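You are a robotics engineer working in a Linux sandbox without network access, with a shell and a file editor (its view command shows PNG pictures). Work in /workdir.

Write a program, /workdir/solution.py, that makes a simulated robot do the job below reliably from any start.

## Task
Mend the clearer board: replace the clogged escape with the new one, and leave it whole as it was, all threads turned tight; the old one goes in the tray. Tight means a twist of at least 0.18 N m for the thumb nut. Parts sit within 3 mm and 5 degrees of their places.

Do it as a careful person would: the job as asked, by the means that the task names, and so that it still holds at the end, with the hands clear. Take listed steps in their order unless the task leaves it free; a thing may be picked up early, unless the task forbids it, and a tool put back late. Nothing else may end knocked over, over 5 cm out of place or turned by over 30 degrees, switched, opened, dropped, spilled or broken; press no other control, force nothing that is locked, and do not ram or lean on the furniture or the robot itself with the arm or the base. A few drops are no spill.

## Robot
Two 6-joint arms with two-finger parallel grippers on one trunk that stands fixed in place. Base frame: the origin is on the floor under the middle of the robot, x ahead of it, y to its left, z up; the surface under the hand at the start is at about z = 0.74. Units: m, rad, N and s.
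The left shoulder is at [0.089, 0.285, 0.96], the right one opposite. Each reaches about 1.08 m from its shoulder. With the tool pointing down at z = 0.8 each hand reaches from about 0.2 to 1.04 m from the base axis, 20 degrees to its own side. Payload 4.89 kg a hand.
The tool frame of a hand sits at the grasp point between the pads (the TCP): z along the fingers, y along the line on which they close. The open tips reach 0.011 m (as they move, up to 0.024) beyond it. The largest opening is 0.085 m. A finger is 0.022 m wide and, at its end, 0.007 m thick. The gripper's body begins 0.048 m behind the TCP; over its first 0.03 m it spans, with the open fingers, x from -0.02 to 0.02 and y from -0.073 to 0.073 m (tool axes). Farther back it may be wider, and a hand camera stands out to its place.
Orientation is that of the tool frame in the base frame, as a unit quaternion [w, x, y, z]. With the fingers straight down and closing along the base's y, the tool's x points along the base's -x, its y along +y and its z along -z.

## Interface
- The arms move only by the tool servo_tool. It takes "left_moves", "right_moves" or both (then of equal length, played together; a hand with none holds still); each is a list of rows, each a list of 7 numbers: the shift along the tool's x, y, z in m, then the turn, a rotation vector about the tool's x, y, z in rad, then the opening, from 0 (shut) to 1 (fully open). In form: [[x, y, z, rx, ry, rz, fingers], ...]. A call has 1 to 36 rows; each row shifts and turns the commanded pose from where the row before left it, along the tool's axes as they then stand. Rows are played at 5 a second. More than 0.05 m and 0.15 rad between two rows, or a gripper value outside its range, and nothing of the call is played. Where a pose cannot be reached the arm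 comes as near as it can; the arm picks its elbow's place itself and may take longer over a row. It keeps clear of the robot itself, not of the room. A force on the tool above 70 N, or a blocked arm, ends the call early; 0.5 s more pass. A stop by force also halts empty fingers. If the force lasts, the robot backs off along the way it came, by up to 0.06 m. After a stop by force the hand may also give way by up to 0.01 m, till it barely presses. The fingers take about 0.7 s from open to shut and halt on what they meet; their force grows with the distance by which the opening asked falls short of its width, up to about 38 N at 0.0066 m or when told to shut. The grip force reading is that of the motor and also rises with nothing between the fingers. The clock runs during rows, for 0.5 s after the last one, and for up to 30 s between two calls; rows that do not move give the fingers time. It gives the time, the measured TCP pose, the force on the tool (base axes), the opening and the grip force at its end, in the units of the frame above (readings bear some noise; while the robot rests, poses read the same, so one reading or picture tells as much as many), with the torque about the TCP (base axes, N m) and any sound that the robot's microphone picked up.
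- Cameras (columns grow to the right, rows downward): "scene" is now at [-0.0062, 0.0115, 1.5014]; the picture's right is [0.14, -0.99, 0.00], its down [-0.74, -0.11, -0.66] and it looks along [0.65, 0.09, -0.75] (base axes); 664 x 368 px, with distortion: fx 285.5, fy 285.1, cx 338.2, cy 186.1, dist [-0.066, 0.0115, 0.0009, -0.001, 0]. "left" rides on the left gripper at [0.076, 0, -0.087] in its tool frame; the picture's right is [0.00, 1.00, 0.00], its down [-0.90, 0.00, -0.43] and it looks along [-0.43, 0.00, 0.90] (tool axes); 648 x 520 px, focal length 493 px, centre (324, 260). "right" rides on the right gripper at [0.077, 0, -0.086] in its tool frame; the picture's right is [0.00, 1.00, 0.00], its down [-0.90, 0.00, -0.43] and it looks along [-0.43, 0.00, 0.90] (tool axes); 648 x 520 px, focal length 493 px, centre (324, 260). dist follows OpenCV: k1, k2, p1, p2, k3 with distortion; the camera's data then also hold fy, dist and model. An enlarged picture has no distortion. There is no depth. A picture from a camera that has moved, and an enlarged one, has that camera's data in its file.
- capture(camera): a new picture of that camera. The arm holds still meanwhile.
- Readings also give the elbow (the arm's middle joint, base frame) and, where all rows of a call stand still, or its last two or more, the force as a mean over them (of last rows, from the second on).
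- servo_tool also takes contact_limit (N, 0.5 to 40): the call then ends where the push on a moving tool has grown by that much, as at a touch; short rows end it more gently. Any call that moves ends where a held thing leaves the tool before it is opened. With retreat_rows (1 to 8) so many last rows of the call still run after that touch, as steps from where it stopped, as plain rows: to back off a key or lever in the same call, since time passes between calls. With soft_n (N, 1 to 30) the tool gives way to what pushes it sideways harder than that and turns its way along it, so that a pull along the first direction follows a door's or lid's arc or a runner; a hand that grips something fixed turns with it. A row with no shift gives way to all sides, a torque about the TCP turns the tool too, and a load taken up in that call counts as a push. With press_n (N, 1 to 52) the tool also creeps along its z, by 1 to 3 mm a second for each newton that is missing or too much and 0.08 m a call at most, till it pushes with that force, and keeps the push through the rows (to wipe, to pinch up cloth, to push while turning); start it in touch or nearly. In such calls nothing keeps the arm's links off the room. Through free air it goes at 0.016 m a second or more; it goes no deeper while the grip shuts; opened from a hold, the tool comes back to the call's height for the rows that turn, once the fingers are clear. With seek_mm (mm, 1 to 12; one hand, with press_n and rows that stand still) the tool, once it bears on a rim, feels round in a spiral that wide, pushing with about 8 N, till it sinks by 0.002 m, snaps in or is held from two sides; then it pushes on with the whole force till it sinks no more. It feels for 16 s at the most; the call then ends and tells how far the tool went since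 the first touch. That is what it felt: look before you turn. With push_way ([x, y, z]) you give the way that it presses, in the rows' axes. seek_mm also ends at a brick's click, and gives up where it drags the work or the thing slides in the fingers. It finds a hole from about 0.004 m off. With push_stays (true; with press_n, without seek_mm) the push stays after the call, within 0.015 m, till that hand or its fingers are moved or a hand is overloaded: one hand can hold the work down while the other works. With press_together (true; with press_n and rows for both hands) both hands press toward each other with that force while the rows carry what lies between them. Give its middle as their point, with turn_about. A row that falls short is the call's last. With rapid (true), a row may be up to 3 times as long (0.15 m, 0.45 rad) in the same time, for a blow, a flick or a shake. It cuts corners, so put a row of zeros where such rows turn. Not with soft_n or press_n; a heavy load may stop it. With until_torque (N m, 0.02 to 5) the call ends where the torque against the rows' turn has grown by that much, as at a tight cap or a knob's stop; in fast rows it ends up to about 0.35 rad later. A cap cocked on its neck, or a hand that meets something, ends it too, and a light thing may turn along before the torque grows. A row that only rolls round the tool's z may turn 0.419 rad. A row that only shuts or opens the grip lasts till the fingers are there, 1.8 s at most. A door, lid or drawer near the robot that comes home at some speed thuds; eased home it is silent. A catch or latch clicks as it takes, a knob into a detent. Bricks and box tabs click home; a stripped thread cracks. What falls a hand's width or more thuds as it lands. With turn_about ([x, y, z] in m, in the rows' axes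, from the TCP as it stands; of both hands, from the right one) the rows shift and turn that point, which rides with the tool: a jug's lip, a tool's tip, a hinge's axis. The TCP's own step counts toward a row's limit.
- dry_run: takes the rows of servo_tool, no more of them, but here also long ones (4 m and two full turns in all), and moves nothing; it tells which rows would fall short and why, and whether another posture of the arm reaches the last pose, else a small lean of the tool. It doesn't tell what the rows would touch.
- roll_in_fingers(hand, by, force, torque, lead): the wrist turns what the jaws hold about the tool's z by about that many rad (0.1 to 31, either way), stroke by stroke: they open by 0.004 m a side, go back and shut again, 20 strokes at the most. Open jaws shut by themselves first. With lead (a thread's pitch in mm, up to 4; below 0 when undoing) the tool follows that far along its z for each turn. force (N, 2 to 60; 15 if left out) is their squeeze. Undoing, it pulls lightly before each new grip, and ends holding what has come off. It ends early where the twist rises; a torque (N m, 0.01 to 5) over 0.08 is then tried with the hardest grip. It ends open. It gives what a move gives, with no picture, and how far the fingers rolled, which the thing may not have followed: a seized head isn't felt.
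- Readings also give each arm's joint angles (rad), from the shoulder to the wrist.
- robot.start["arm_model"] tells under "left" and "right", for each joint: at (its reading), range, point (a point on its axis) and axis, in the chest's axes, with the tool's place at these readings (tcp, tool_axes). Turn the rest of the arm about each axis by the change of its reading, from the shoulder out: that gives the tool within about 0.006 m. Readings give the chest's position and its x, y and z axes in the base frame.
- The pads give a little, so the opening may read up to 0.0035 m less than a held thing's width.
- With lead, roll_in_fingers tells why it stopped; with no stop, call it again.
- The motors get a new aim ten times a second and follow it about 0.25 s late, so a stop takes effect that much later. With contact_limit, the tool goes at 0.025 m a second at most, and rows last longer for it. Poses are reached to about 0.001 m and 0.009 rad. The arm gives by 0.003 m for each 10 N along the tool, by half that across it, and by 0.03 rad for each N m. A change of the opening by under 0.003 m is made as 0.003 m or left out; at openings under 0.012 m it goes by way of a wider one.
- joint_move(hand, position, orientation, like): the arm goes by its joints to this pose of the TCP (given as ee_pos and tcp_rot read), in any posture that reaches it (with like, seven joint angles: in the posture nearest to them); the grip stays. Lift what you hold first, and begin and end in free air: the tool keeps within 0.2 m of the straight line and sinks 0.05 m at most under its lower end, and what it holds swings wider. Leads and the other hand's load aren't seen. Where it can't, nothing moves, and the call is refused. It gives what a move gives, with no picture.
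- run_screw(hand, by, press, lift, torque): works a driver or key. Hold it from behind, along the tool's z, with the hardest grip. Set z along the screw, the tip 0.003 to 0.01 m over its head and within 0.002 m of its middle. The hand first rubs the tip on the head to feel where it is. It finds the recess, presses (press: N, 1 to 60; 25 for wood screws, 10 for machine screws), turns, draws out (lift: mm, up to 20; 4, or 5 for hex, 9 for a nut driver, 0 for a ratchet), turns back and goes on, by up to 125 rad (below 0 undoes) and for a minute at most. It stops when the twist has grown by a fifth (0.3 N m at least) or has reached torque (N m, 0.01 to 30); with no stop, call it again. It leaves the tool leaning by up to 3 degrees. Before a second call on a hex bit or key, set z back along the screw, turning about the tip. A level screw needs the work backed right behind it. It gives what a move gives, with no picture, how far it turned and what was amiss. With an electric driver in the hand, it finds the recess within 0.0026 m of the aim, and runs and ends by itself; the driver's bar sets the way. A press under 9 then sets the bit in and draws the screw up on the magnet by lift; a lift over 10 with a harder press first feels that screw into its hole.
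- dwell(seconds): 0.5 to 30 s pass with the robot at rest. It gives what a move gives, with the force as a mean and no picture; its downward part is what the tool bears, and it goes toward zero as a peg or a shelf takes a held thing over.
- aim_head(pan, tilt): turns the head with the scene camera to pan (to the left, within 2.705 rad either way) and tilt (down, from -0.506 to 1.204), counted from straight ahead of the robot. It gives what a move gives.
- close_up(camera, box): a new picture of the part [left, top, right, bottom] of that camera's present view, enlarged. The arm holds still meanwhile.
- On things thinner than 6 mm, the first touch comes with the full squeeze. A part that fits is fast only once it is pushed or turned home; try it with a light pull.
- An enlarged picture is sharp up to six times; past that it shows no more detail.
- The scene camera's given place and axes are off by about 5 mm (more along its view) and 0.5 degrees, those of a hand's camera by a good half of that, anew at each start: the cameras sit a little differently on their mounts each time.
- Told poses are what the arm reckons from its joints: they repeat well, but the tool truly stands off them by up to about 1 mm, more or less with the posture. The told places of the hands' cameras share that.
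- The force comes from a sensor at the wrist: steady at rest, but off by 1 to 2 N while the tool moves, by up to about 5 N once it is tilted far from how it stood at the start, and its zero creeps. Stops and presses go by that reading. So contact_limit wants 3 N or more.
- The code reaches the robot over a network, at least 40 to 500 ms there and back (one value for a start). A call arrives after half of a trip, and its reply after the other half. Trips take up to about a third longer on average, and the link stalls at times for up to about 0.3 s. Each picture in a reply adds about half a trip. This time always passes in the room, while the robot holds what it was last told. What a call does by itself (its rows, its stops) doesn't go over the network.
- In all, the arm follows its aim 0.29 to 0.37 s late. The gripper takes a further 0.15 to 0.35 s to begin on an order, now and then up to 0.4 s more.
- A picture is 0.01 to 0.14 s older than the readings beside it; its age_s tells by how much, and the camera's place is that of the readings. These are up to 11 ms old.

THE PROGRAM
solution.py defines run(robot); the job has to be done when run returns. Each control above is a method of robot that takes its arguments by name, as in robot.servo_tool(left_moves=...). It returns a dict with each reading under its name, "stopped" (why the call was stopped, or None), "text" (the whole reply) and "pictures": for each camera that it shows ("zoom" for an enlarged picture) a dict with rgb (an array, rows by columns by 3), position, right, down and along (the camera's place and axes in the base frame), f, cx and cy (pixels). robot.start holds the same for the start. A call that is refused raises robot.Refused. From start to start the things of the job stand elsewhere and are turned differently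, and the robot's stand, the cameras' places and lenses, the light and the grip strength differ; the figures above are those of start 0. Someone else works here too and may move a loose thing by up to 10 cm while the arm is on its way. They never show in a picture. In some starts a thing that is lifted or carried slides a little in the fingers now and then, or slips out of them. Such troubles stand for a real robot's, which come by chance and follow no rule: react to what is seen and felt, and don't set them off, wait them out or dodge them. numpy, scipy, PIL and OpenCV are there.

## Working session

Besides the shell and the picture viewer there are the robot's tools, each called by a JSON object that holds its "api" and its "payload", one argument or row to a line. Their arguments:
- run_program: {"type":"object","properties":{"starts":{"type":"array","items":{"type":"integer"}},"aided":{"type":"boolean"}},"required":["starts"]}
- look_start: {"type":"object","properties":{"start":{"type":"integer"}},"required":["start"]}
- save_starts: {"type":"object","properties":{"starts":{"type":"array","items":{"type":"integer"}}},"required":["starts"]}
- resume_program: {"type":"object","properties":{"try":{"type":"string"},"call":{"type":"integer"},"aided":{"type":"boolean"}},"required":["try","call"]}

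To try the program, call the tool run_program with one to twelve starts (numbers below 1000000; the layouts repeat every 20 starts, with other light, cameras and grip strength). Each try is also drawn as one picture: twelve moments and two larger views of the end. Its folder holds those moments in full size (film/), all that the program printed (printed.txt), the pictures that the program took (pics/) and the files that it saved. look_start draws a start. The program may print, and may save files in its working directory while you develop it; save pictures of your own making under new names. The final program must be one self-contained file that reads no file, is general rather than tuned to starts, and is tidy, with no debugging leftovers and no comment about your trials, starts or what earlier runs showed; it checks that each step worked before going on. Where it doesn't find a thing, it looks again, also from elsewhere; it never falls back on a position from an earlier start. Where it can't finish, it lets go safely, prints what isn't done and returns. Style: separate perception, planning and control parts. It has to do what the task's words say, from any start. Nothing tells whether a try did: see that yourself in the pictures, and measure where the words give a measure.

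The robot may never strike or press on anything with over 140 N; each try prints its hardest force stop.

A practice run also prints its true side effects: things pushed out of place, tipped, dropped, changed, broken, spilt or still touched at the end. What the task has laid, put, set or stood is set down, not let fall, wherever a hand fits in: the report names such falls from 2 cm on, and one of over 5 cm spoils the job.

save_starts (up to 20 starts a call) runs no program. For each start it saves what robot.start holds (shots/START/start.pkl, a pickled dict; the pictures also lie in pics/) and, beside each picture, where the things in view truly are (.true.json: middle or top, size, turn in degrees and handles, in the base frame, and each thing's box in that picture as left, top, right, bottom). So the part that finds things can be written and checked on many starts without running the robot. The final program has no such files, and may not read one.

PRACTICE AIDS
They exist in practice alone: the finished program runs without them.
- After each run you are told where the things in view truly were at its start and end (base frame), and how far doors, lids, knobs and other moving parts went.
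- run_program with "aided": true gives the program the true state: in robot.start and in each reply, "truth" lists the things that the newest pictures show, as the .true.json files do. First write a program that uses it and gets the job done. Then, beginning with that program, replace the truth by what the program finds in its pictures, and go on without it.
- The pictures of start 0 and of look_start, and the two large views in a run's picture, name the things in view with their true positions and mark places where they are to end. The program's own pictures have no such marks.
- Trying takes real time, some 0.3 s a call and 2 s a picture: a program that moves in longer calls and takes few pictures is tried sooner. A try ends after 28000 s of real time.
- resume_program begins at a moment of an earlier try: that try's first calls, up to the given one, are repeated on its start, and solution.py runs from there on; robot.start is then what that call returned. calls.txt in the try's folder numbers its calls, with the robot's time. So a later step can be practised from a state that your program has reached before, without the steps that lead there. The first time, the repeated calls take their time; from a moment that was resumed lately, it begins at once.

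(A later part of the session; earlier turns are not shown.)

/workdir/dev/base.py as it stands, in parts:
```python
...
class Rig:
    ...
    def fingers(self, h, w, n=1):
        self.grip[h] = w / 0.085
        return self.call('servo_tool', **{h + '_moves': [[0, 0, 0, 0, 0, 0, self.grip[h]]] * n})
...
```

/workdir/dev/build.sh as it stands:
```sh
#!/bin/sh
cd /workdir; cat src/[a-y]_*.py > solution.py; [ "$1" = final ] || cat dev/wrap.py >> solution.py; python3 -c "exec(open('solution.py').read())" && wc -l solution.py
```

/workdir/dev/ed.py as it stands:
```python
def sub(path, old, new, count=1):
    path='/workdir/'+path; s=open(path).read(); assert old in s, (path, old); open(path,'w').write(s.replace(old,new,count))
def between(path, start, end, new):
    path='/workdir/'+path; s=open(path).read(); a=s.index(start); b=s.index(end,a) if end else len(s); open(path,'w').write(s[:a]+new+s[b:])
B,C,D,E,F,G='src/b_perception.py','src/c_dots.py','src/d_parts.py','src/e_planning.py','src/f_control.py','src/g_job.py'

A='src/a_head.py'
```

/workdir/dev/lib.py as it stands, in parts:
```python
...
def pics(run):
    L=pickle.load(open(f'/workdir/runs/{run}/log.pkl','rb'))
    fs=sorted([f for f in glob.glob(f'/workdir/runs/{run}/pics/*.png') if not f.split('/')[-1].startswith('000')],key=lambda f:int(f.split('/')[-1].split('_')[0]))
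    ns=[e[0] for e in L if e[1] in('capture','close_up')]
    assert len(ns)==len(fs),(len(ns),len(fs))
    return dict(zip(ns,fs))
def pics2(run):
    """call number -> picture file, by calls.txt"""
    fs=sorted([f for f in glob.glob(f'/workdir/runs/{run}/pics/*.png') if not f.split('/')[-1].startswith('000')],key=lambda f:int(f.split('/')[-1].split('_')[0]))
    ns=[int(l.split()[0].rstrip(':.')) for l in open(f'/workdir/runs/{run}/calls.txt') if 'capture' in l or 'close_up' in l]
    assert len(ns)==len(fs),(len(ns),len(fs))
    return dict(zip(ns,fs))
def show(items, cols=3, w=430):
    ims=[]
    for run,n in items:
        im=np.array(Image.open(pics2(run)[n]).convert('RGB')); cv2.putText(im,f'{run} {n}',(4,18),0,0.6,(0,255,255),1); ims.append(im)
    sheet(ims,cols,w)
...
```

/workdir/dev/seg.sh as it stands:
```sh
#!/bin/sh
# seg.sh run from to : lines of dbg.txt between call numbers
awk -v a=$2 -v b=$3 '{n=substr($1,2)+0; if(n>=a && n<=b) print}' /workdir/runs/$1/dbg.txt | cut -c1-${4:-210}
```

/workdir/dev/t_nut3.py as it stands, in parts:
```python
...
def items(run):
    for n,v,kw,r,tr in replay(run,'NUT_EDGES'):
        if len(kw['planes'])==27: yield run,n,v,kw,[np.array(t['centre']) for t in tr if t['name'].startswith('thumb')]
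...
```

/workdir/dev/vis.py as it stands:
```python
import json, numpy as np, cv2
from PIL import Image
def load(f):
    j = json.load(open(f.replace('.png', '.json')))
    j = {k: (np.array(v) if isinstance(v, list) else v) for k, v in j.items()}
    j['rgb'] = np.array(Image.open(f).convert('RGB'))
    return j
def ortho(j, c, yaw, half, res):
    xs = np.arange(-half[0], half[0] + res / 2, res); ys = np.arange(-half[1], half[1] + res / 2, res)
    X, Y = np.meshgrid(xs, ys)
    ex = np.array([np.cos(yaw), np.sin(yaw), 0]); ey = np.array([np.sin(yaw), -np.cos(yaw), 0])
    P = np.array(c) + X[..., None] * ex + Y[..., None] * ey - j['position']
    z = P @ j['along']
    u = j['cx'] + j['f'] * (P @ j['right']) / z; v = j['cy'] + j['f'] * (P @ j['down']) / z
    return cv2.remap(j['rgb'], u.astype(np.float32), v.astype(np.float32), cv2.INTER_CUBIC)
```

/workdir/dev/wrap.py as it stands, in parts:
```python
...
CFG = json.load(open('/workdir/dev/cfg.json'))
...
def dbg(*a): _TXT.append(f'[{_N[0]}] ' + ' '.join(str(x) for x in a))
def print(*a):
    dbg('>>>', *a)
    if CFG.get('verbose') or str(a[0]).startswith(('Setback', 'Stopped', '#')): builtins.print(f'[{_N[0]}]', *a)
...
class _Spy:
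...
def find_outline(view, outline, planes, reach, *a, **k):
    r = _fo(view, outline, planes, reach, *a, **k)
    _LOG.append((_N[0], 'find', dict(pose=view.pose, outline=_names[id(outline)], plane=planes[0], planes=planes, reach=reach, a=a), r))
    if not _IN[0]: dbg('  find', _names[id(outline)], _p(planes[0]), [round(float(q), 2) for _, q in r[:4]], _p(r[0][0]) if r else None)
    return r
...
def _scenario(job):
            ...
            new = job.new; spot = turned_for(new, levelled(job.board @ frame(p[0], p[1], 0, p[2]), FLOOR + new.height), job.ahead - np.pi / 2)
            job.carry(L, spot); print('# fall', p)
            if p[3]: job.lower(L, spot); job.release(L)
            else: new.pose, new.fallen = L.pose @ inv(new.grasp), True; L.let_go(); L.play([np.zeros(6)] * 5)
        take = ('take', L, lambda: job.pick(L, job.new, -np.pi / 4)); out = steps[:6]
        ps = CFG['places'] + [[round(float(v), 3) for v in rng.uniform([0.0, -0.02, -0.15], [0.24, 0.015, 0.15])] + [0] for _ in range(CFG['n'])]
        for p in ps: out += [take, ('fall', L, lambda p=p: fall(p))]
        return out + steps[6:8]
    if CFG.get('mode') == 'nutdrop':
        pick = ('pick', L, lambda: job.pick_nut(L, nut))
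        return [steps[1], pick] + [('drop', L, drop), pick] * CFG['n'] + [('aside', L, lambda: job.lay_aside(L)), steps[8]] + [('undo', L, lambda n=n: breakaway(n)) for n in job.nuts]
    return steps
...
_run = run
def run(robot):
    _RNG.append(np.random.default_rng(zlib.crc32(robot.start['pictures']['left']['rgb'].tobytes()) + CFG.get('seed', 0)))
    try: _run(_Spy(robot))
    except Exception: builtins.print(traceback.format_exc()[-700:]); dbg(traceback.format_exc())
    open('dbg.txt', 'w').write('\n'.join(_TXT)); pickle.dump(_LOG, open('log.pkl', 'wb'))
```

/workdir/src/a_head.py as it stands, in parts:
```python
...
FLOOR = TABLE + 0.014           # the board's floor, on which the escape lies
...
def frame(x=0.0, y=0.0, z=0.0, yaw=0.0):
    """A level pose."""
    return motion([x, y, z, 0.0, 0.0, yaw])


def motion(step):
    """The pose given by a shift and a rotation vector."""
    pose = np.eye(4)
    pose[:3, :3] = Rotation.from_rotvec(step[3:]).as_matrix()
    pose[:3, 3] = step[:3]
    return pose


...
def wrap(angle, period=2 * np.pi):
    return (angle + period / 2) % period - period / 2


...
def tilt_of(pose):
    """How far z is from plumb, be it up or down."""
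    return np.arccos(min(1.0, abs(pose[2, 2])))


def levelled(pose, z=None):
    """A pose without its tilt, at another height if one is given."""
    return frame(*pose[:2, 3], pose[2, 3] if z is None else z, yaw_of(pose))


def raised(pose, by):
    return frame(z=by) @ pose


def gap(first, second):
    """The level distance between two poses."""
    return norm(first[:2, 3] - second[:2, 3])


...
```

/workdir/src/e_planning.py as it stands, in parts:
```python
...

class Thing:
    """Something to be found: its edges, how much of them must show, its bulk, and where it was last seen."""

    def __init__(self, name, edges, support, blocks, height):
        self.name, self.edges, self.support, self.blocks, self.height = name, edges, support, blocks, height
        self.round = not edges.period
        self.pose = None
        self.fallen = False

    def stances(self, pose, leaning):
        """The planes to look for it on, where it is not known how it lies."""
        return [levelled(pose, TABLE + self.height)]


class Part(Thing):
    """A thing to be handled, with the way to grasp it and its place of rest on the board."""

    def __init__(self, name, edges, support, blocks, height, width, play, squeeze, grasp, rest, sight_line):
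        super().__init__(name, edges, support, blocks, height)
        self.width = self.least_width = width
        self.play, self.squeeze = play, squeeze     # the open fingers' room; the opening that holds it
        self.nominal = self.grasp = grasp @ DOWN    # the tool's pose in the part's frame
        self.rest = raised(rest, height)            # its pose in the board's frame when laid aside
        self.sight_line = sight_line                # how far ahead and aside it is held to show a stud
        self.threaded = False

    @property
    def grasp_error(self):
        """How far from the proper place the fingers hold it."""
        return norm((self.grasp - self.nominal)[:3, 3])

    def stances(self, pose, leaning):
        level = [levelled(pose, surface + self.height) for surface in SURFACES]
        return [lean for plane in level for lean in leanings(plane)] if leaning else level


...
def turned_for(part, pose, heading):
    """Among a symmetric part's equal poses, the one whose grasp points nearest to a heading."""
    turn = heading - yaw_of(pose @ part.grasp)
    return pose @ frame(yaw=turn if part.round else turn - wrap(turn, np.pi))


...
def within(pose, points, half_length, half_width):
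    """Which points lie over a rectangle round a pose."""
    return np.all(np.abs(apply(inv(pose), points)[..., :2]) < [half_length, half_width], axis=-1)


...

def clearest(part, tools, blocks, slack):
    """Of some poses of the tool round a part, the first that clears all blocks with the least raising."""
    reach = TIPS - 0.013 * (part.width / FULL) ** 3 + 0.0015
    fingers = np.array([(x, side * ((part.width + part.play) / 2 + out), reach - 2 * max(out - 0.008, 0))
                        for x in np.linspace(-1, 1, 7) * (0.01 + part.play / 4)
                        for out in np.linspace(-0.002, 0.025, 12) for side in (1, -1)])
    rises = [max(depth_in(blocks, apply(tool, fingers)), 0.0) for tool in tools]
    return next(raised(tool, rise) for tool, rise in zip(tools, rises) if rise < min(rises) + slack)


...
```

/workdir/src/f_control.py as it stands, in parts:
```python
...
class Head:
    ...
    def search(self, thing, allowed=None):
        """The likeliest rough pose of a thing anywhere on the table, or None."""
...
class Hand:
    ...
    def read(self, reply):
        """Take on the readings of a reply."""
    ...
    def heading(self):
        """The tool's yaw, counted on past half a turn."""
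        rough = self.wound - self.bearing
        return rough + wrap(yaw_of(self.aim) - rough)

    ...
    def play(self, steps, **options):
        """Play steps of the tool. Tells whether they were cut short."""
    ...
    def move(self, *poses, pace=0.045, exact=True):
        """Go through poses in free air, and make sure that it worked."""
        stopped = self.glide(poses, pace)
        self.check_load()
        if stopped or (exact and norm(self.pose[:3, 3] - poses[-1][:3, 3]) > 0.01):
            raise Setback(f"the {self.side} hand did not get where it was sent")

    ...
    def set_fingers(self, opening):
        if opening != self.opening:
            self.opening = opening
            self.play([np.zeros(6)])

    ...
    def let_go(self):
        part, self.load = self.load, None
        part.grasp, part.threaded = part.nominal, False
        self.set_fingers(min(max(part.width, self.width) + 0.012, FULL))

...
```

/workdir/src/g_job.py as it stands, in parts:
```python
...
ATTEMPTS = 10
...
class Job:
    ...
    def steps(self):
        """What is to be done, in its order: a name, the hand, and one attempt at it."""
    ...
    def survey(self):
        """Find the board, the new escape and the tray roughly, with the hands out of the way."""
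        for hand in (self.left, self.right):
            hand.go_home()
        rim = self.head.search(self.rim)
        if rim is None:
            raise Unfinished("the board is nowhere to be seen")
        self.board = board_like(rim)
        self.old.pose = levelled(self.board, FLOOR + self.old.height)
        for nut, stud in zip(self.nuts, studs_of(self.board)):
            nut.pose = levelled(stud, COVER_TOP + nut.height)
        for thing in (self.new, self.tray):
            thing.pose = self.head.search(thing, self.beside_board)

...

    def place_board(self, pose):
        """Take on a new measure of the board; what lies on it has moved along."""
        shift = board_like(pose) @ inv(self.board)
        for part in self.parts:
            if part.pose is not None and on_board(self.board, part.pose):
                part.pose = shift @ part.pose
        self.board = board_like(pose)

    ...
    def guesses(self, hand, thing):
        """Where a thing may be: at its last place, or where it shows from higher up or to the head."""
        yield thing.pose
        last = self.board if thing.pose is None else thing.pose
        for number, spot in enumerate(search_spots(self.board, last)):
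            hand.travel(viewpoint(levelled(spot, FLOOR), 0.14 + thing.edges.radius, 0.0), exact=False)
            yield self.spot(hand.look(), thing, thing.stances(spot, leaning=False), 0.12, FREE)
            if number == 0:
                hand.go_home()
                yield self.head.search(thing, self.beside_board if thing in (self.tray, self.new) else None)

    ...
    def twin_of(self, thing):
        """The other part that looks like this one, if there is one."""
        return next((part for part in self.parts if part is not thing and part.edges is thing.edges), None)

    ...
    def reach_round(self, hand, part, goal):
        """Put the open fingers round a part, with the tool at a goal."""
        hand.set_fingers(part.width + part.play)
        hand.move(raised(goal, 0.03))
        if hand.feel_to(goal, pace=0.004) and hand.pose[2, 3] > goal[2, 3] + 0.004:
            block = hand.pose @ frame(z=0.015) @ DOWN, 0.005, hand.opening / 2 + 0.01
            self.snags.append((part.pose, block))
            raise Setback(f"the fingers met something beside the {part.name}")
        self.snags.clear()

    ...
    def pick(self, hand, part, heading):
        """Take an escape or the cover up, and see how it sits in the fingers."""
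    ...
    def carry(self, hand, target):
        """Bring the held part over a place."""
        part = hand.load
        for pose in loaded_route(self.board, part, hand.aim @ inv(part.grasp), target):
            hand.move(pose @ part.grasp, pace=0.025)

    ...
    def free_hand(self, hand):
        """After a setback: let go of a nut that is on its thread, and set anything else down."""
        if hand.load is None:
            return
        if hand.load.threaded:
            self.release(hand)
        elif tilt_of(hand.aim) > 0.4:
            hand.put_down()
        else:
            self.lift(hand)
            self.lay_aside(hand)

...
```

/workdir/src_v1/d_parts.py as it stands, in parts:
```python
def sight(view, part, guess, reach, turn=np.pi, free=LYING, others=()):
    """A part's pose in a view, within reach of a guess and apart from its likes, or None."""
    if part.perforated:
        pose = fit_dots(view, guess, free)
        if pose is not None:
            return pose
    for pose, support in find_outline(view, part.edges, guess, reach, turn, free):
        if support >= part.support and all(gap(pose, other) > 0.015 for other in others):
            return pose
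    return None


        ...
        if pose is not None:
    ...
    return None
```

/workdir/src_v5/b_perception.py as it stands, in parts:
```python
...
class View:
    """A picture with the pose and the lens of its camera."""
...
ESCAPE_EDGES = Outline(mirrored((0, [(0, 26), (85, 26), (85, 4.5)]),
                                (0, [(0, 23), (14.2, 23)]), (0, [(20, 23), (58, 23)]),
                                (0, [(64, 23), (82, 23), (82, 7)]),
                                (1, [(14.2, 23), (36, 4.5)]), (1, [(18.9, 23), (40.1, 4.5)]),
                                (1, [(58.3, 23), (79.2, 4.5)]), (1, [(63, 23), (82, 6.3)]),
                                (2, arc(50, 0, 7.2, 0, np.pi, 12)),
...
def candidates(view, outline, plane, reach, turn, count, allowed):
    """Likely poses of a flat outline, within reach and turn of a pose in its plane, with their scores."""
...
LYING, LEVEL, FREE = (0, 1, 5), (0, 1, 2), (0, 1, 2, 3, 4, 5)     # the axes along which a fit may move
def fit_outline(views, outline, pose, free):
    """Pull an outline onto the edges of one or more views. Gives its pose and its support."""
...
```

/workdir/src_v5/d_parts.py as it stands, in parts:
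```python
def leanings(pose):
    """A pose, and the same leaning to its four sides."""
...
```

```bash
cd /workdir; python3 - <<'E'
exec(open('dev/ed.py').read())
sub(E,'''        return [lean for plane in level for lean in leanings(plane)] if leaning else level
''','''        if not leaning:
            return level
        return [lean for plane in level for lean in leanings(plane)] + proppings(pose, self.height)
''')
sub(E,'''class Thing:''','''def proppings(pose, height):
    """Poses of an escape or the cover that leans steeply, with its lowest corner on the board's floor."""
    leans = [motion([0, 0, 0, roll, pitch, 0])
             for roll in (0, 0.35, -0.35, 0.7, -0.7) for pitch in (0, 0.25, -0.25) if roll or pitch]
    return [levelled(pose, FLOOR + np.abs(lean[2, :3]) @ [0.085, 0.026, height]) @ lean for lean in leans]


class Thing:''')
sub(E,'''def clearest(''','''def drawn_up(tool, by):
    """A pose of the tool raised by so much, within the plane between its fingers."""
    way = [0, 0, 1] - tool[2, 1] * tool[:3, 1]
    return frame(*way * by / way[2]) @ tool


def clearest(''')
sub(E,'return next(raised(tool, rise) for','return next(drawn_up(tool, rise) for')
sub(G,'hand.move(raised(goal, 0.03))\n        if hand.feel_to','hand.move(drawn_up(goal, 0.03))\n        if hand.feel_to')
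sub('dev/wrap.py','''    if CFG.get('mode') == 'nutdrop':''','''    if CFG.get('mode') == 'falls':
        def fall(H, part, ways):
            if H.load is None: return
            a, b = np.array(ways[rng.integers(len(ways))]); p = np.r_[a + rng.random() * (b - a), 0] + rng.normal(0, [0.002, CFG.get('wide', 0.002), 0.03])
            spot = turned_for(part, levelled(job.board @ frame(p[0], p[1], 0, p[2]), FLOOR + part.height), job.ahead - (H.sign * np.pi / 2 if part is not job.cover else 0))
            job.carry(H, spot); dbg('>>> # fall', part.name, p * 1e3)
            part.pose, part.fallen = H.pose @ inv(part.grasp), True; H.let_go(); H.play([np.zeros(6)] * 5)
        def drill(H, part, heading, ways, n): return [('take', H, lambda: job.pick(H, part, heading())), ('fall', H, lambda: fall(H, part, ways))] * n
        nc, no, nn = CFG['n']
        return (steps[:4] + drill(L, job.cover, lambda: job.ahead, [[(0, 0), (0.11, 0.06)], [(0, 0), (0, 0.035)]], nc) + [steps[4]]
                + drill(job.right, job.old, lambda: job.ahead + np.pi / 2, [[(0, 0), (-0.3, 0)]], no) + [steps[5]]
                + drill(L, job.new, lambda: -np.pi / 4, [[(0, 0), (0.3, 0)], [(-0.06, 0), (0.06, 0)]], nn) + steps[6:8])
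    if CFG.get('mode') == 'nutdrop':''')
E
awk 'length>110{print FILENAME": "FNR": "length}' src/*.py; dev/build.sh
echo '{"mode":"falls","n":[5,3,6],"wide":0.004}' > dev/cfg.json
```

```text
1727 solution.py
```

{"api": "run_program", "payload": {
  "starts": [1,4,7,10,12,17],
  "aided": true
}}

```text
start 1: the program ran to its end; ended at 2916 s after 668 calls; force stops 0; side effects: none; picture: runs/033_start1/film.png
truly, at the start (base frame, m): clearer board middle [0.588, -0.074, 0.761], turned -83.0 degrees; new escape middle [0.666, 0.347, 0.748], turned 171.0 degrees; perforated cover middle [0.588, -0.074, 0.778], turned -83.0 degrees; thumb nut middle [0.581, -0.025, 0.78], turned -83.0 degrees; thumb nut middle [0.594, -0.124, 0.78], turned -83.0 degrees; clogged escape middle [0.588, -0.074, 0.762], turned -83.0 degrees; tray top [0.544, -0.436, 0.744], turned -96.0 degrees; tray middle [0.544, -0.436, 0.756], turned -96.0 degrees; leaflet middle [0.9, -0.186, 0.873], turned -83.0 degrees; clay plant pot middle [0.95, -0.54, 0.81], turned -98.0 degrees
truly, at the end (base frame, m): clearer board middle [0.589, -0.073, 0.761], turned -82.0 degrees; new escape middle [0.57, -0.076, 0.778], turned 98.0 degrees; perforated cover middle [0.514, 0.027, 0.762], turned -83.0 degrees; thumb nut middle [0.644, -0.007, 0.762], turned -84.0 degrees; thumb nut middle [0.659, -0.126, 0.762], turned -85.0 degrees; clogged escape middle [0.544, -0.437, 0.752], turned 174.0 degrees; tray top [0.544, -0.436, 0.744], turned -96.0 degrees; tray middle [0.544, -0.436, 0.756], turned -96.0 degrees
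[384] Setback: the new escape was hemmed in, and has to be taken anew from a free place
[429] Setback: the new escape is not between the fingers as it should be
[462] Setback: the new escape is nowhere to be seen
[489] Setback: the new escape is not between the fingers as it should be
[517] Setback: the new escape is not between the fingers as it should be
[545] Setback: the new escape is not between the fingers as it should be
[574] Setback: the new escape is not between the fingers as it should be
[602] Setback: the new escape is not between the fingers as it should be
[631] Setback: the new escape is not between the fingers as it should be
[640] Setback: the new escape is not between the fingers as it should be
[667] Setback: the new escape is not between the fingers as it should be
[667] Stopped, as there were too many setbacks. Not done: take, fall, take, fall, fitting the new escape, fitting the cover.

start 4: the program ran to its end; ended at 1452 s after 540 calls; force stops 0; side effects: none; picture: runs/033_start4/film.png
truly, at the start (base frame, m): clearer board middle [0.624, 0.041, 0.761], turned -86.0 degrees; new escape middle [0.681, 0.405, 0.748], turned 8.0 degrees; perforated cover middle [0.624, 0.041, 0.778], turned -86.0 degrees; thumb nut middle [0.62, 0.091, 0.78], turned -86.0 degrees; thumb nut middle [0.627, -0.009, 0.78], turned -86.0 degrees; clogged escape middle [0.624, 0.041, 0.762], turned -86.0 degrees; tray top [0.526, -0.325, 0.744], turned -104.0 degrees; tray middle [0.526, -0.325, 0.756], turned -104.0 degrees
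truly, at the end (base frame, m): clearer board middle [0.623, 0.042, 0.761], turned -86.0 degrees; new escape middle [0.623, 0.041, 0.762], turned -86.0 degrees; perforated cover middle [0.622, 0.041, 0.778], turned -86.0 degrees; thumb nut middle [0.68, 0.105, 0.762], turned -100.0 degrees; thumb nut middle [0.689, -0.013, 0.762], turned -79.0 degrees; clogged escape middle [0.526, -0.326, 0.752], turned 166.0 degrees; tray top [0.526, -0.324, 0.744], turned -104.0 degrees; separator middle [0.625, -0.811, 0.792], turned 0.0 degrees; separator middle [0.625, -0.846, 0.792], turned 0.0 degrees; separator middle [0.625, -0.879, 0.792], turned 0.0 degrees; tray middle [0.526, -0.324, 0.756], turned -104.0 degrees
[182] Setback: the right nut is not between the fingers as it should be
[227] Setback: the cover is not between the fingers as it should be
[281] Setback: the cover is not between the fingers as it should be
[382] Setback: the fingers met something beside the new escape
[400] Setback: the new escape is not between the fingers as it should be
[411] Setback: the new escape was hemmed in, and has to be taken anew from a free place

start 7: the program ran to its end; ended at 1410 s after 469 calls; force stops 0; side effects: none; picture: runs/033_start7/film.png
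truly, at the start (base frame, m): clearer board middle [0.703, 0.122, 0.761], turned -95.0 degrees; new escape middle [0.636, 0.43, 0.748], turned 15.0 degrees; perforated cover middle [0.703, 0.122, 0.778], turned -95.0 degrees; thumb nut middle [0.708, 0.172, 0.78], turned -95.0 degrees; thumb nut middle [0.699, 0.073, 0.78], turned -95.0 degrees; clogged escape middle [0.703, 0.122, 0.762], turned -95.0 degrees; tray top [0.707, -0.236, 0.744], turned -111.0 degrees; tray middle [0.707, -0.236, 0.756], turned -111.0 degrees
truly, at the end (base frame, m): clearer board middle [0.704, 0.123, 0.761], turned -95.0 degrees; new escape middle [0.705, 0.123, 0.762], turned -95.0 degrees; perforated cover middle [0.704, 0.123, 0.778], turned -95.0 degrees; thumb nut middle [0.77, 0.177, 0.762], turned -129.0 degrees; thumb nut middle [0.759, 0.058, 0.762], turned -127.0 degrees; clogged escape middle [0.709, -0.237, 0.752], turned 160.0 degrees; tray top [0.707, -0.236, 0.744], turned -111.0 degrees; separator middle [0.675, -0.711, 0.792], turned 0.0 degrees; separator middle [0.675, -0.746, 0.792], turned 0.0 degrees; separator middle [0.675, -0.779, 0.792], turned 0.0 degrees; comb section middle [0.519, -0.892, 0.794], turned -92.0 degrees; comb section middle [0.601, -0.892, 0.794], turned -87.0 degrees; comb section middle [0.683, -0.892, 0.794], turned -91.0 degrees

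start 10: the program ran to its end; ended at 1667 s after 588 calls; force stops 0; side effects: none; picture: runs/033_start10/film.png
truly, at the start (base frame, m): clearer board middle [0.544, 0.019, 0.761], turned -84.0 degrees; new escape middle [0.57, 0.343, 0.748], turned 149.0 degrees; perforated cover middle [0.544, 0.019, 0.778], turned -84.0 degrees; thumb nut middle [0.539, 0.069, 0.78], turned -84.0 degrees; thumb nut middle [0.548, -0.031, 0.78], turned -84.0 degrees; clogged escape middle [0.544, 0.019, 0.762], turned -84.0 degrees; tray top [0.56, -0.33, 0.744], turned -103.0 degrees; tray middle [0.56, -0.33, 0.756], turned -103.0 degrees
truly, at the end (base frame, m): clearer board middle [0.543, 0.015, 0.761], turned -84.0 degrees; new escape middle [0.543, 0.015, 0.762], turned 96.0 degrees; perforated cover middle [0.544, 0.015, 0.778], turned -84.0 degrees; thumb nut middle [0.599, 0.082, 0.762], turned 145.0 degrees; thumb nut middle [0.612, -0.039, 0.762], turned -87.0 degrees; clogged escape middle [0.559, -0.33, 0.752], turned 167.0 degrees; tray top [0.56, -0.33, 0.744], turned -103.0 degrees; separator middle [0.625, -0.811, 0.792], turned 0.0 degrees; separator middle [0.625, -0.846, 0.792], turned 0.0 degrees; separator middle [0.625, -0.879, 0.792], turned 0.0 degrees; tray middle [0.56, -0.33, 0.756], turned -103.0 degrees
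[159] Setback: the left nut is not between the fingers as it should be
[303] Setback: the cover is not between the fingers as it should be
[400] Setback: the clogged escape is not between the fingers as it should be

start 12: the program ran to its end; ended at 3628 s after 790 calls; force stops 0; side effects: none; picture: runs/033_start12/film.png
truly, at the start (base frame, m): clearer board middle [0.705, 0.032, 0.761], turned -80.0 degrees; new escape middle [0.684, 0.468, 0.748], turned 79.0 degrees; perforated cover middle [0.705, 0.032, 0.778], turned -80.0 degrees; thumb nut middle [0.696, 0.081, 0.78], turned -80.0 degrees; thumb nut middle [0.713, -0.018, 0.78], turned -80.0 degrees; clogged escape middle [0.705, 0.032, 0.762], turned -80.0 degrees; tray top [0.783, -0.332, 0.744], turned -94.0 degrees; tray middle [0.783, -0.332, 0.756], turned -94.0 degrees
truly, at the end (base frame, m): clearer board middle [0.705, 0.032, 0.761], turned -80.0 degrees; new escape middle [0.722, 0.053, 0.775], turned 102.0 degrees; perforated cover middle [0.626, 0.13, 0.762], turned -80.0 degrees; thumb nut middle [0.756, 0.102, 0.762], turned -86.0 degrees; thumb nut middle [0.776, -0.016, 0.762], turned -84.0 degrees; clogged escape middle [0.783, -0.334, 0.752], turned 176.0 degrees; tray top [0.783, -0.332, 0.744], turned -94.0 degrees; separator middle [0.725, -0.811, 0.792], turned 0.0 degrees; separator middle [0.725, -0.846, 0.792], turned 0.0 degrees; separator middle [0.725, -0.879, 0.792], turned 0.0 degrees
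[368] Setback: the fingers met something beside the new escape
[472] Setback: the new escape is nowhere to be seen
[508] Setback: the new escape is nowhere to be seen
[544] Setback: the new escape is nowhere to be seen
[579] Setback: the new escape is nowhere to be seen
[615] Setback: the new escape is nowhere to be seen
[649] Setback: the new escape is nowhere to be seen
[683] Setback: the new escape is nowhere to be seen
[717] Setback: the new escape is nowhere to be seen
[754] Setback: the new escape is nowhere to be seen
[789] Setback: the new escape is nowhere to be seen
[789] Stopped, as there were too many setbacks. Not done: take, fall, fitting the new escape, fitting the cover.

start 17: the program ran to its end; ended at 1516 s after 480 calls; force stops 0; side effects: none; picture: runs/033_start17/film.png
truly, at the start (base frame, m): clearer board middle [0.618, -0.069, 0.761], turned -107.0 degrees; new escape middle [0.524, 0.3, 0.748], turned -159.0 degrees; perforated cover middle [0.618, -0.069, 0.778], turned -107.0 degrees; thumb nut middle [0.633, -0.021, 0.78], turned -107.0 degrees; thumb nut middle [0.603, -0.117, 0.78], turned -107.0 degrees; clogged escape middle [0.618, -0.069, 0.762], turned -107.0 degrees; tray top [0.597, -0.448, 0.744], turned -80.0 degrees; tray middle [0.597, -0.448, 0.756], turned -80.0 degrees; leaflet middle [0.958, -0.184, 0.873], turned -95.0 degrees; clay plant pot middle [1.0, -0.54, 0.81], turned -98.0 degrees
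truly, at the end (base frame, m): clearer board middle [0.617, -0.068, 0.761], turned -107.0 degrees; new escape middle [0.618, -0.068, 0.762], turned 73.0 degrees; perforated cover middle [0.617, -0.068, 0.778], turned -107.0 degrees; thumb nut middle [0.693, -0.029, 0.762], turned -140.0 degrees; thumb nut middle [0.658, -0.144, 0.762], turned -127.0 degrees; clogged escape middle [0.596, -0.45, 0.752], turned -170.0 degrees; tray top [0.597, -0.448, 0.744], turned -80.0 degrees; tray middle [0.597, -0.448, 0.756], turned -80.0 degrees; separator middle [0.625, -0.911, 0.792], turned 0.0 degrees; separator middle [0.625, -0.946, 0.792], turned 0.0 degrees
```

```bash
cd /workdir; for r in 1 4 7 10 12 17; do echo "== $r"; awk '/# fall/{f=$0; sub(/.*# fall /,"",f); want=1} want&&/TRUE/{ if (match($0,/\(.(new esc|clogged|perfora)[^)]*\)/)) {print $1, f, substr($0,RSTART,RLENGTH); want=0}}' runs/033_start$r/dbg.txt | awk -F, '$NF+0>9' | cut -c1-130; done; python3 - <<'E'
exec(open('dev/lib.py').read())
P=pics2('033_start1'); a=[k for k in sorted(P) if 412<k][:3]
Q=pics2('033_start12'); b=[k for k in sorted(Q) if 436<k][:3]; print(a,b)
show([('033_start1',k) for k in a]+[('033_start12',k) for k in b],3,430)
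E
dev/seg.sh 033_start1 410 436 200 | grep -v "   l t"; dev/seg.sh 033_start12 432 446 200 | grep -v "   l t"
```

```text
== 1
[208] cover [59.05 32.5  60.16] ('perfora', 0.531, -0.02, 0.771, -84.0, 20)
[407] new escape [-3.31  4.28 23.69] ('new esc', 0.568, -0.076, 0.777, 97.0, 43)
== 4
[260] cover [36.15 25.75 18.92] ('perfora', 0.57, 0.069, 0.77, -86.0, 19)
[450] new escape [246.56   2.3    5.8 ] ('new esc', 0.6, 0.288, 0.767, -85.0, 13)
[482] new escape [262.75  -4.41 -37.09] ('new esc', 0.607, 0.303, 0.765, -87.0, 11)
== 7
[259] cover [ 53.19  29.11 -29.1 ] ('perfora', 0.66, 0.184, 0.771, -95.0, 19)
[355] new escape [259.05  -1.77  52.46] ('new esc', 0.727, 0.38, 0.765, -92.0, 12)
[369] new escape [266.02   3.39 -26.08] ('new esc', 0.721, 0.389, 0.764, -94.0, 11)
== 10
== 12
[238] cover [-1.04 23.56 26.25] ('perfora', 0.661, 0.023, 0.772, -80.0, 22)
[388] new escape [-34.71  -6.1    3.85] ('new esc', 0.715, -0.002, 0.776, 100.0, 10)
[442] new escape [16.94 -9.84 49.45] ('new esc', 0.722, 0.053, 0.775, 102.0, 35)
== 17
[258] cover [ 24.92  10.65 -10.13] ('perfora', 0.576, -0.028, 0.77, -107.0, 19)
[301] clogged escape [-96.26   3.01 -29.05] ('clogged', 0.586, -0.161, 0.78, -109.0, 12)
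[396] new escape [-25.73  -7.26 -20.77] ('new esc', 0.616, -0.097, 0.777, 70.0, 10)
[413, 415, 416] [442, 444, 447]
[412]   find ESCAPE_EDGES (600.0 0.0 756.0 | -0.0 tilt 0.0) [0.59, 0.25, 0.23, 0.22] (558.5 -436.6 756.0 | -5.8 tilt 0.0)
[413]   find ESCAPE_EDGES (558.5 -436.6 756.0 | -5.8 tilt 0.0) [0.67, 0.67, 0.67, 0.67] (560.3 -437.5 756.0 | -6.0 tilt 0.0)
[415]   find ESCAPE_EDGES (600.0 0.0 756.0 | -0.0 tilt 0.0) [0.67, 0.26, 0.21, 0.19] (558.1 -440.9 756.0 | -6.0 tilt 0.0)
[416]   find ESCAPE_EDGES (558.1 -440.9 756.0 | -6.0 tilt 0.0) [0.72, 0.7, 0.7, 0.7] (559.4 -442.1 756.0 | -5.9 tilt 0.0)
[418]   find ESCAPE_EDGES (600.0 0.0 756.0 | -0.0 tilt 0.0) [0.76, 0.32, 0.26, 0.22] (557.4 -430.8 756.0 | -5.9 tilt 0.0)
[419]   find ESCAPE_EDGES (557.4 -430.8 756.0 | -5.9 tilt 0.0) [0.81, 0.81, 0.81, 0.16] (558.6 -431.9 756.0 | -6.0 tilt 0.0)
[421]   sight new escape 44 (558.6 -431.9 788.0 | -6.0 tilt 6.9) -> None [[0.26, 0.25, 0.25]]
[423]   sight new escape 6 (506.0 -74.8 788.0 | 97.5 tilt 0.0) -> (564.3 -78.1 781.2 | 96.7 tilt 22.7) [[0.61, 0.61, 0.39]]
[425]   sight new escape 44 (564.3 -78.1 788.0 | 96.7 tilt 6.9) -> (562.0 -78.4 783.5 | 96.6 tilt 42.7) [[0.82, 0.44, 0.27]]
[429] >>> Setback: the new escape is not between the fingers as it should be
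[431]    TRUE [('new esc', 0.568, -0.076, 0.778, 98.0, 43)]
[431]   sight board 1 (586.0 -74.8 764.0 | 97.5 tilt 0.0) -> (586.3 -75.0 764.0 | 97.5 tilt 0.0) [[0.94, 0.8, 0.8]]
[434]   sight new escape 44 (553.7 -80.3 788.0 | -83.3 tilt 6.9) -> None [[0.39, 0.27, 0.22]]
[436]   sight new escape 6 (553.7 -80.3 788.0 | -83.3 tilt 0.0) -> None [[0.47, 0.45, 0.43]]
[433] grasp ('new escape', 'in board', '(-54.4 9.3 17.2 | -178.5 tilt 0.8)', array([ 0.43,  0.76, -0.08]))
[435]    TRUE [('new esc', 0.705, -0.022, 0.799, 101.0, 1)]
[435]   sight new escape 20 (705.3 -22.8 806.9 | -78.7 tilt 11.5) -> (705.9 -22.6 806.8 | -78.6 tilt 0.5) [[0.73, 0.73, 0.73]]
[435] check_grasp ('new escape', array([ 0.51, -0.15,  0.04, -0.02, -0.28, -0.14]))
[435] >>> fall
[437] >>> # fall new escape [16.94 -9.84 49.45]
[439] >>> take
[442]    TRUE [('new esc', 0.722, 0.053, 0.775, 102.0, 35)]
[442]   sight new escape 44 (712.4 50.7 788.0 | -77.0 tilt 6.9) -> None [[0.37, 0.31, 0.28]]
[444]   sight new escape 6 (712.4 50.7 788.0 | -77.0 tilt 0.0) -> None [[0.28, 0.26, 0.26]]
```

View /workdir/pics/m.png

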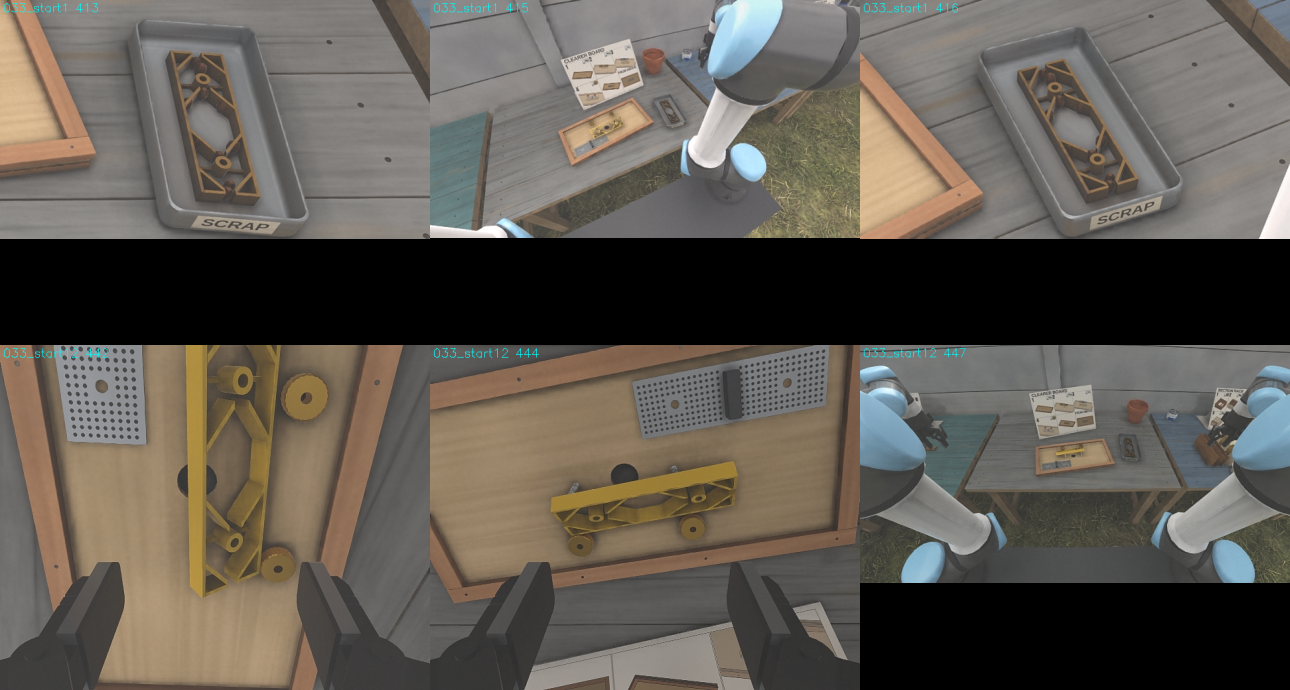

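```bash
cd /workdir; cat > dev/steep.py <<'E'
exec(open('/workdir/dev/lib.py').read())
import os
from multiprocessing import Pool
def cases():
    out=[]
    for run,lo,hi in (('032_start615336',332,420),('033_start1',405,520),('033_start12',438,520)):
        L=pickle.load(open(f'/workdir/runs/{run}/log.pkl','rb')); F=pics(run); true=None
        for n,name,kw,r in L:
            if name=='find' and kw['outline']=='ESCAPE_EDGES' and lo<n<hi and len(kw['planes'])>=6 and 'left' in F[n] and gap(kw['planes'][0],frame(0.65,0))<0.2:
                v=View(load(F[n])); v.pose=kw['pose']; out.append((run,n,v,kw['planes'],r))
    return out
TRUE={'032_start615336':(0.591,0.051,0.775,104,35,1),'033_start1':(0.568,-0.076,0.7775,97.5,43,-1),'033_start12':(0.722,0.053,0.775,102,35,1)}
def true_pose(run):
    x,y,z,yaw,t,s=TRUE[run]; return frame(x,y,z,np.radians(yaw))@motion([0,0,0,s*np.radians(t),0,0])@frame(z=0.008)
if __name__=='__main__':
    print(os.cpu_count()); ims=[]
    for run,n,v,planes,r in cases():
        T=true_pose(run); p,q=fit_outline([v],ESCAPE_EDGES,T,FREE)
        c=candidates(v,ESCAPE_EDGES,p,0.003,0.02,1,None)
        best=sorted([s for pl in planes for _,s in candidates(v,ESCAPE_EDGES,pl,0.06,0.3,1,None)])[::-1]
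        print(run,n,len(planes),'found %.2f'%(r[0][1] if r else 0),'from truth %.2f'%q,'moved %.1f'%(norm((p-T)[:3,3])*1e3),'coarse at truth %.2f'%(c[0][1] if c else 0),np.round(best[:12:3],2))
E
python3 dev/steep.py
```

```text
2
032_start615336 336 30 found 0.34 from truth 0.84 moved 1.1 coarse at truth 0.53 [0.43 0.39 0.37 0.36]
032_start615336 338 6 found 0.22 from truth 0.98 moved 0.7 coarse at truth 0.67 [0.36 0.33]
032_start615336 346 6 found 0.24 from truth 0.90 moved 0.5 coarse at truth 0.69 [0.39 0.37]
032_start615336 348 6 found 0.27 from truth 0.64 moved 1.3 coarse at truth 0.47 [0.26 0.25]
032_start615336 350 6 found 0.53 from truth 0.93 moved 1.1 coarse at truth 0.59 [0.35 0.33]
032_start615336 354 6 found 0.16 from truth 0.82 moved 0.8 coarse at truth 0.36 [0.28 0.27]
032_start615336 356 6 found 0.13 from truth 0.02 moved 3.7 coarse at truth 0.13 [0.25 0.24]
032_start615336 362 30 found 0.36 from truth 0.86 moved 0.9 coarse at truth 0.52 [0.42 0.38 0.37 0.35]
032_start615336 364 6 found 0.25 from truth 0.98 moved 0.7 coarse at truth 0.69 [0.36 0.33]
032_start615336 375 6 found 0.22 from truth 0.87 moved 0.4 coarse at truth 0.69 [0.39 0.37]
032_start615336 377 6 found 0.30 from truth 0.61 moved 1.3 coarse at truth 0.48 [0.26 0.25]
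032_start615336 379 6 found 0.55 from truth 0.92 moved 1.4 coarse at truth 0.59 [0.35 0.33]
032_start615336 383 6 found 0.14 from truth 0.81 moved 0.7 coarse at truth 0.36 [0.29 0.27]
032_start615336 385 6 found 0.14 from truth 0.06 moved 1.2 coarse at truth 0.15 [0.25 0.24]
032_start615336 391 30 found 0.36 from truth 0.83 moved 1.0 coarse at truth 0.53 [0.42 0.39 0.37 0.36]
032_start615336 393 6 found 0.25 from truth 0.98 moved 0.5 coarse at truth 0.68 [0.37 0.34]
032_start615336 404 6 found 0.24 from truth 0.92 moved 0.5 coarse at truth 0.69 [0.39 0.37]
032_start615336 406 6 found 0.29 from truth 0.63 moved 1.1 coarse at truth 0.47 [0.25 0.25]
032_start615336 408 6 found 0.50 from truth 0.97 moved 1.0 coarse at truth 0.59 [0.35 0.33]
032_start615336 412 6 found 0.16 from truth 0.82 moved 0.7 coarse at truth 0.36 [0.28 0.26]
032_start615336 414 6 found 0.11 from truth 0.00 moved 1.3 coarse at truth 0.14 [0.25 0.24]
033_start1 407 44 found 0.37 from truth 0.91 moved 1.7 coarse at truth 0.64 [0.49 0.37 0.35 0.34]
033_start1 409 6 found 0.53 from truth 0.97 moved 1.8 coarse at truth 0.68 [0.72 0.59]
033_start1 423 6 found 0.61 from truth 0.95 moved 1.6 coarse at truth 0.67 [0.6  0.44]
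033_start1 425 44 found 0.82 from truth 0.82 moved 1.8 coarse at truth 0.64 [0.66 0.41 0.4  0.39]
033_start1 434 44 found 0.39 from truth 0.85 moved 1.7 coarse at truth 0.63 [0.5  0.44 0.43 0.41]
033_start1 436 6 found 0.47 from truth 0.98 moved 1.6 coarse at truth 0.68 [0.71 0.6 ]
033_start1 450 6 found 0.41 from truth 0.97 moved 1.6 coarse at truth 0.66 [0.6  0.41]
033_start1 452 6 found 0.43 from truth 0.95 moved 1.4 coarse at truth 0.66 [0.28 0.26]
033_start1 456 6 found 0.21 from truth 0.92 moved 1.8 coarse at truth 0.53 [0.38 0.3 ]
033_start1 460 6 found 0.18 from truth 0.64 moved 1.5 coarse at truth 0.33 [0.28 0.27]
033_start1 466 44 found 0.50 from truth 0.87 moved 1.4 coarse at truth 0.63 [0.49 0.46 0.45 0.42]
033_start1 468 6 found 0.45 from truth 0.97 moved 1.5 coarse at truth 0.67 [0.71 0.59]
033_start1 483 6 found 0.65 from truth 0.96 moved 1.7 coarse at truth 0.66 [0.61 0.41]
033_start1 485 44 found 0.81 from truth 0.81 moved 1.6 coarse at truth 0.64 [0.66 0.4  0.38 0.38]
033_start1 494 44 found 0.42 from truth 0.83 moved 2.1 coarse at truth 0.63 [0.51 0.46 0.44 0.41]
033_start1 496 6 found 0.46 from truth 0.97 moved 1.8 coarse at truth 0.67 [0.71 0.61]
033_start1 511 6 found 0.59 from truth 0.96 moved 1.8 coarse at truth 0.66 [0.6  0.41]
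033_start1 513 44 found 0.78 from truth 0.78 moved 1.7 coarse at truth 0.63 [0.64 0.4  0.38 0.37]
033_start12 442 44 found 0.37 from truth 0.87 moved 2.0 coarse at truth 0.54 [0.45 0.39 0.38 0.38]
033_start12 444 6 found 0.28 from truth 0.98 moved 1.8 coarse at truth 0.65 [0.34 0.33]
033_start12 460 6 found 0.25 from truth 0.96 moved 1.4 coarse at truth 0.67 [0.43 0.39]
033_start12 462 6 found 0.30 from truth 0.69 moved 2.4 coarse at truth 0.47 [0.24 0.24]
033_start12 466 6 found 0.34 from truth 0.61 moved 2.3 coarse at truth 0.43 [0.39 0.34]
033_start12 468 6 found 0.16 from truth 0.83 moved 1.8 coarse at truth 0.37 [0.28 0.27]
033_start12 470 6 found 0.15 from truth 0.40 moved 2.2 coarse at truth 0.21 [0.26 0.25]
033_start12 476 44 found 0.37 from truth 0.88 moved 1.8 coarse at truth 0.54 [0.44 0.38 0.37 0.37]
033_start12 478 6 found 0.25 from truth 0.99 moved 1.8 coarse at truth 0.66 [0.34 0.33]
033_start12 496 6 found 0.25 from truth 0.95 moved 1.8 coarse at truth 0.67 [0.43 0.39]
033_start12 498 6 found 0.30 from truth 0.69 moved 2.3 coarse at truth 0.48 [0.25 0.24]
033_start12 502 6 found 0.33 from truth 0.61 moved 2.6 coarse at truth 0.43 [0.39 0.34]
033_start12 504 6 found 0.16 from truth 0.83 moved 1.5 coarse at truth 0.38 [0.27 0.26]
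033_start12 506 6 found 0.12 from truth 0.41 moved 3.8 coarse at truth 0.20 [0.26 0.25]
033_start12 512 44 found 0.41 from truth 0.90 moved 1.6 coarse at truth 0.54 [0.45 0.39 0.39 0.38]
033_start12 514 6 found 0.26 from truth 0.98 moved 1.7 coarse at truth 0.66 [0.35 0.33]
```

```bash
cd /workdir; cat > dev/steep2.py <<'E'
exec(open('/workdir/dev/steep.py').read().split("if __name__")[0])
def props(pose, combos):
    out=[]
    for roll,pitch,aside in combos:
        lean=motion([0,0,0,roll,pitch,0])
        out.append(levelled(pose,FLOOR+np.abs(lean[2,:3])@[0.085,0.026,0.016])@frame(0,-np.sign(roll)*aside)@lean)
    return out
V={'a':[(r,0,a) for r in (.45,-.45,.7,-.7) for a in (0.005,0.02)],
   'b':[(r,0,a) for r in (.35,-.35,.55,-.55,.75,-.75) for a in (0.013,)],
   'c':[(r,0,a) for r in (.35,-.35,.55,-.55,.75,-.75) for a in (0.0,0.01,0.02)],
   'd':[(r,0,a) for r in (.45,-.45,.7,-.7) for a in (0,0.01,0.02,0.03)]}
C=[c for c in cases() if c[1] in (336,338,407,409,434,442,444)]
def one(k):
    run,n,v,planes,r=C[k]; T=true_pose(run); out=f'{run} {n}'
    for name,combos in V.items():
        out+=f' | {name}'
        for dy in (0,0.005,-0.005):
            exp=planes[0]@frame(0.004,dy,0,dy*8)
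            f=find_outline(v,ESCAPE_EDGES,props(exp,combos),0.04,0.3,FREE)
            out+=' %.2f%s'%(f[0][1],'' if norm((f[0][0]-T)[:3,3])<0.003 else 'X')
    return out
t=time.time()
with Pool(2) as p: print('\n'.join(p.map(one,range(len(C)))))
print(time.time()-t)
E
OMP_NUM_THREADS=1 timeout 570 python3 dev/steep2.py
```

```text
032_start615336 336 | a 0.85 0.84 0.85 | b 0.84 0.85 0.84 | c 0.85 0.84 0.85 | d 0.86 0.84 0.85
032_start615336 338 | a 0.98 0.98 0.98 | b 0.98 0.98 0.98 | c 0.98 0.98 0.98 | d 0.98 0.98 0.98
033_start1 407 | a 0.91 0.91 0.91 | b 0.91 0.51 0.91 | c 0.91 0.91 0.92 | d 0.91 0.91 0.91
033_start1 409 | a 0.97 0.97 0.97 | b 0.97 0.97 0.97 | c 0.97 0.97 0.97 | d 0.97 0.97 0.97
033_start1 434 | a 0.36X 0.67 0.35X | b 0.28X 0.39X 0.35X | c 0.70 0.85 0.27X | d 0.49X 0.85 0.33X
033_start12 442 | a 0.87 0.87 0.87 | b 0.87 0.87 0.87 | c 0.87 0.87 0.87 | d 0.90 0.87 0.87
033_start12 444 | a 0.98 0.98 0.98 | b 0.98 0.98 0.98 | c 0.98 0.98 0.98 | d 0.98 0.98 0.98
131.13915061950684
```

```bash
cd /workdir; python3 - <<'E'
exec(open('dev/ed.py').read())
between(E,'def proppings(','class Thing:','''def proppings(pose, height):
    """Poses of an escape or the cover that has tipped off a stud and has its lowest corner on the floor."""
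    leans = [(roll, 0, slide) for roll in (0.45, -0.45, 0.7, -0.7) for slide in (0.005, 0.02)]
    leans += [(roll, pitch, 0.005) for roll in (0, 0.3, -0.3) for pitch in (0.22, -0.22)]
    poses = [motion([0, -np.sign(roll) * slide, 0, roll, pitch, 0]) for roll, pitch, slide in leans]
    return [levelled(pose, FLOOR + np.abs(lean[2, :3]) @ [0.085, 0.026, height]) @ lean for lean in poses]


''')
sub(E,'''        return [lean for plane in level for lean in leanings(plane)] + proppings(pose, self.height)
''','''        return [pose, *proppings(pose, self.height), *[lean for plane in level for lean in leanings(plane)]]
''')
sub(E,'''    @property
    def grasp_error(self):''','''    @property
    def opening(self):
        """How far the fingers open for it; where it leans steeply, its low side leaves them little room."""
        return self.width + (0.006 if abs((self.pose @ self.nominal)[2, 1]) > 0.4 else self.play)

    @property
    def grasp_error(self):''')
sub(E,'side * ((part.width + part.play) / 2 + out)','side * (part.opening / 2 + out)')
sub(G,'''        hand.set_fingers(part.width + part.play)
        hand.move(drawn_up''','''        hand.set_fingers(part.opening)
        hand.move(drawn_up''')
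sub(G,'elif tilt_of(hand.aim) > 0.4:','elif hand.load.round and tilt_of(hand.aim) > 0.4:')
sub(G,'thing.stances(spot, leaning=False), 0.12, FREE)','thing.stances(spot, thing.fallen and not number), 0.12, FREE)')
sub(G,'yield self.head.search(thing, self.beside_board if thing in (self.tray, self.new) else None)','yield self.scan_for(thing)')
between(G,'''            thing.pose = self.head.search(thing, self.beside_board)''','    def place_board','''            thing.pose = self.scan_for(thing)

    def scan_for(self, thing):
        """Where the head sees a thing apart from its twin; the tray and the new escape lie off the board."""
        twin = self.twin_of(thing)

        def allowed(points):
            barred = within(self.board, points, 0.24, 0.125) & (thing in (self.tray, self.new))
            if twin is not None and twin.pose is not None:
                barred |= within(twin.pose, points, 0.05, 0.02)
            return ~barred

        return self.head.search(thing, allowed)

''')
sub('dev/wrap.py',"[[(0, 0), (0.3, 0)], [(-0.06, 0), (0.06, 0)]], nn)","CFG.get('ways') or [[(0, 0), (0.3, 0)], [(-0.06, 0), (0.06, 0)]], nn)")
sub('dev/wrap.py',"    try: _run(_Spy(robot))","    globals()['ATTEMPTS'] = CFG.get('attempts', ATTEMPTS)\n    try: _run(_Spy(robot))")
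E
awk 'length>110{print FILENAME": "FNR": "length}' src/*.py; dev/build.sh; grep -n "def sight" -A9 src/d_parts.py | head -12
echo '{"mode":"falls","n":[0,0,6],"wide":0.001,"attempts":4,"ways":[[[-0.02,0.004],[0.03,0.012]],[[0.02,-0.004],[-0.03,-0.012]],[[0,-0.006],[0,0.006]]]}' > dev/cfg.json
```

```text
1743 solution.py
7:def sight(view, thing, planes, reach, turn=np.pi, free=LYING, allowed=None):
8-    """A flat thing's best-supported pose near any of some poses, or None."""
9-    dotted = fit_dots(view, planes[0], free) if thing.edges is COVER_EDGES else None
10-    if dotted is not None:
11-        return dotted
12-    fits = find_outline(view, thing.edges, planes, reach, turn, free, allowed=allowed)
13-    return fits[0][0] if fits and fits[0][1] > thing.support else None
14-
15-
16-def find_circle(view, outline, guess, reach):
```

```bash
cd /workdir; python3 - <<'E'
exec(open('dev/ed.py').read())
sub(E,'''        return [pose, *proppings(pose, self.height), *[lean for plane in level for lean in leanings(plane)]]
''','''        return [lean for plane in level for lean in leanings(plane)] + proppings(pose, self.height) + [pose]
''')
E
awk 'length>110{print FILENAME": "FNR": "length}' src/*.py; dev/build.sh
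```

```text
1743 solution.py
```

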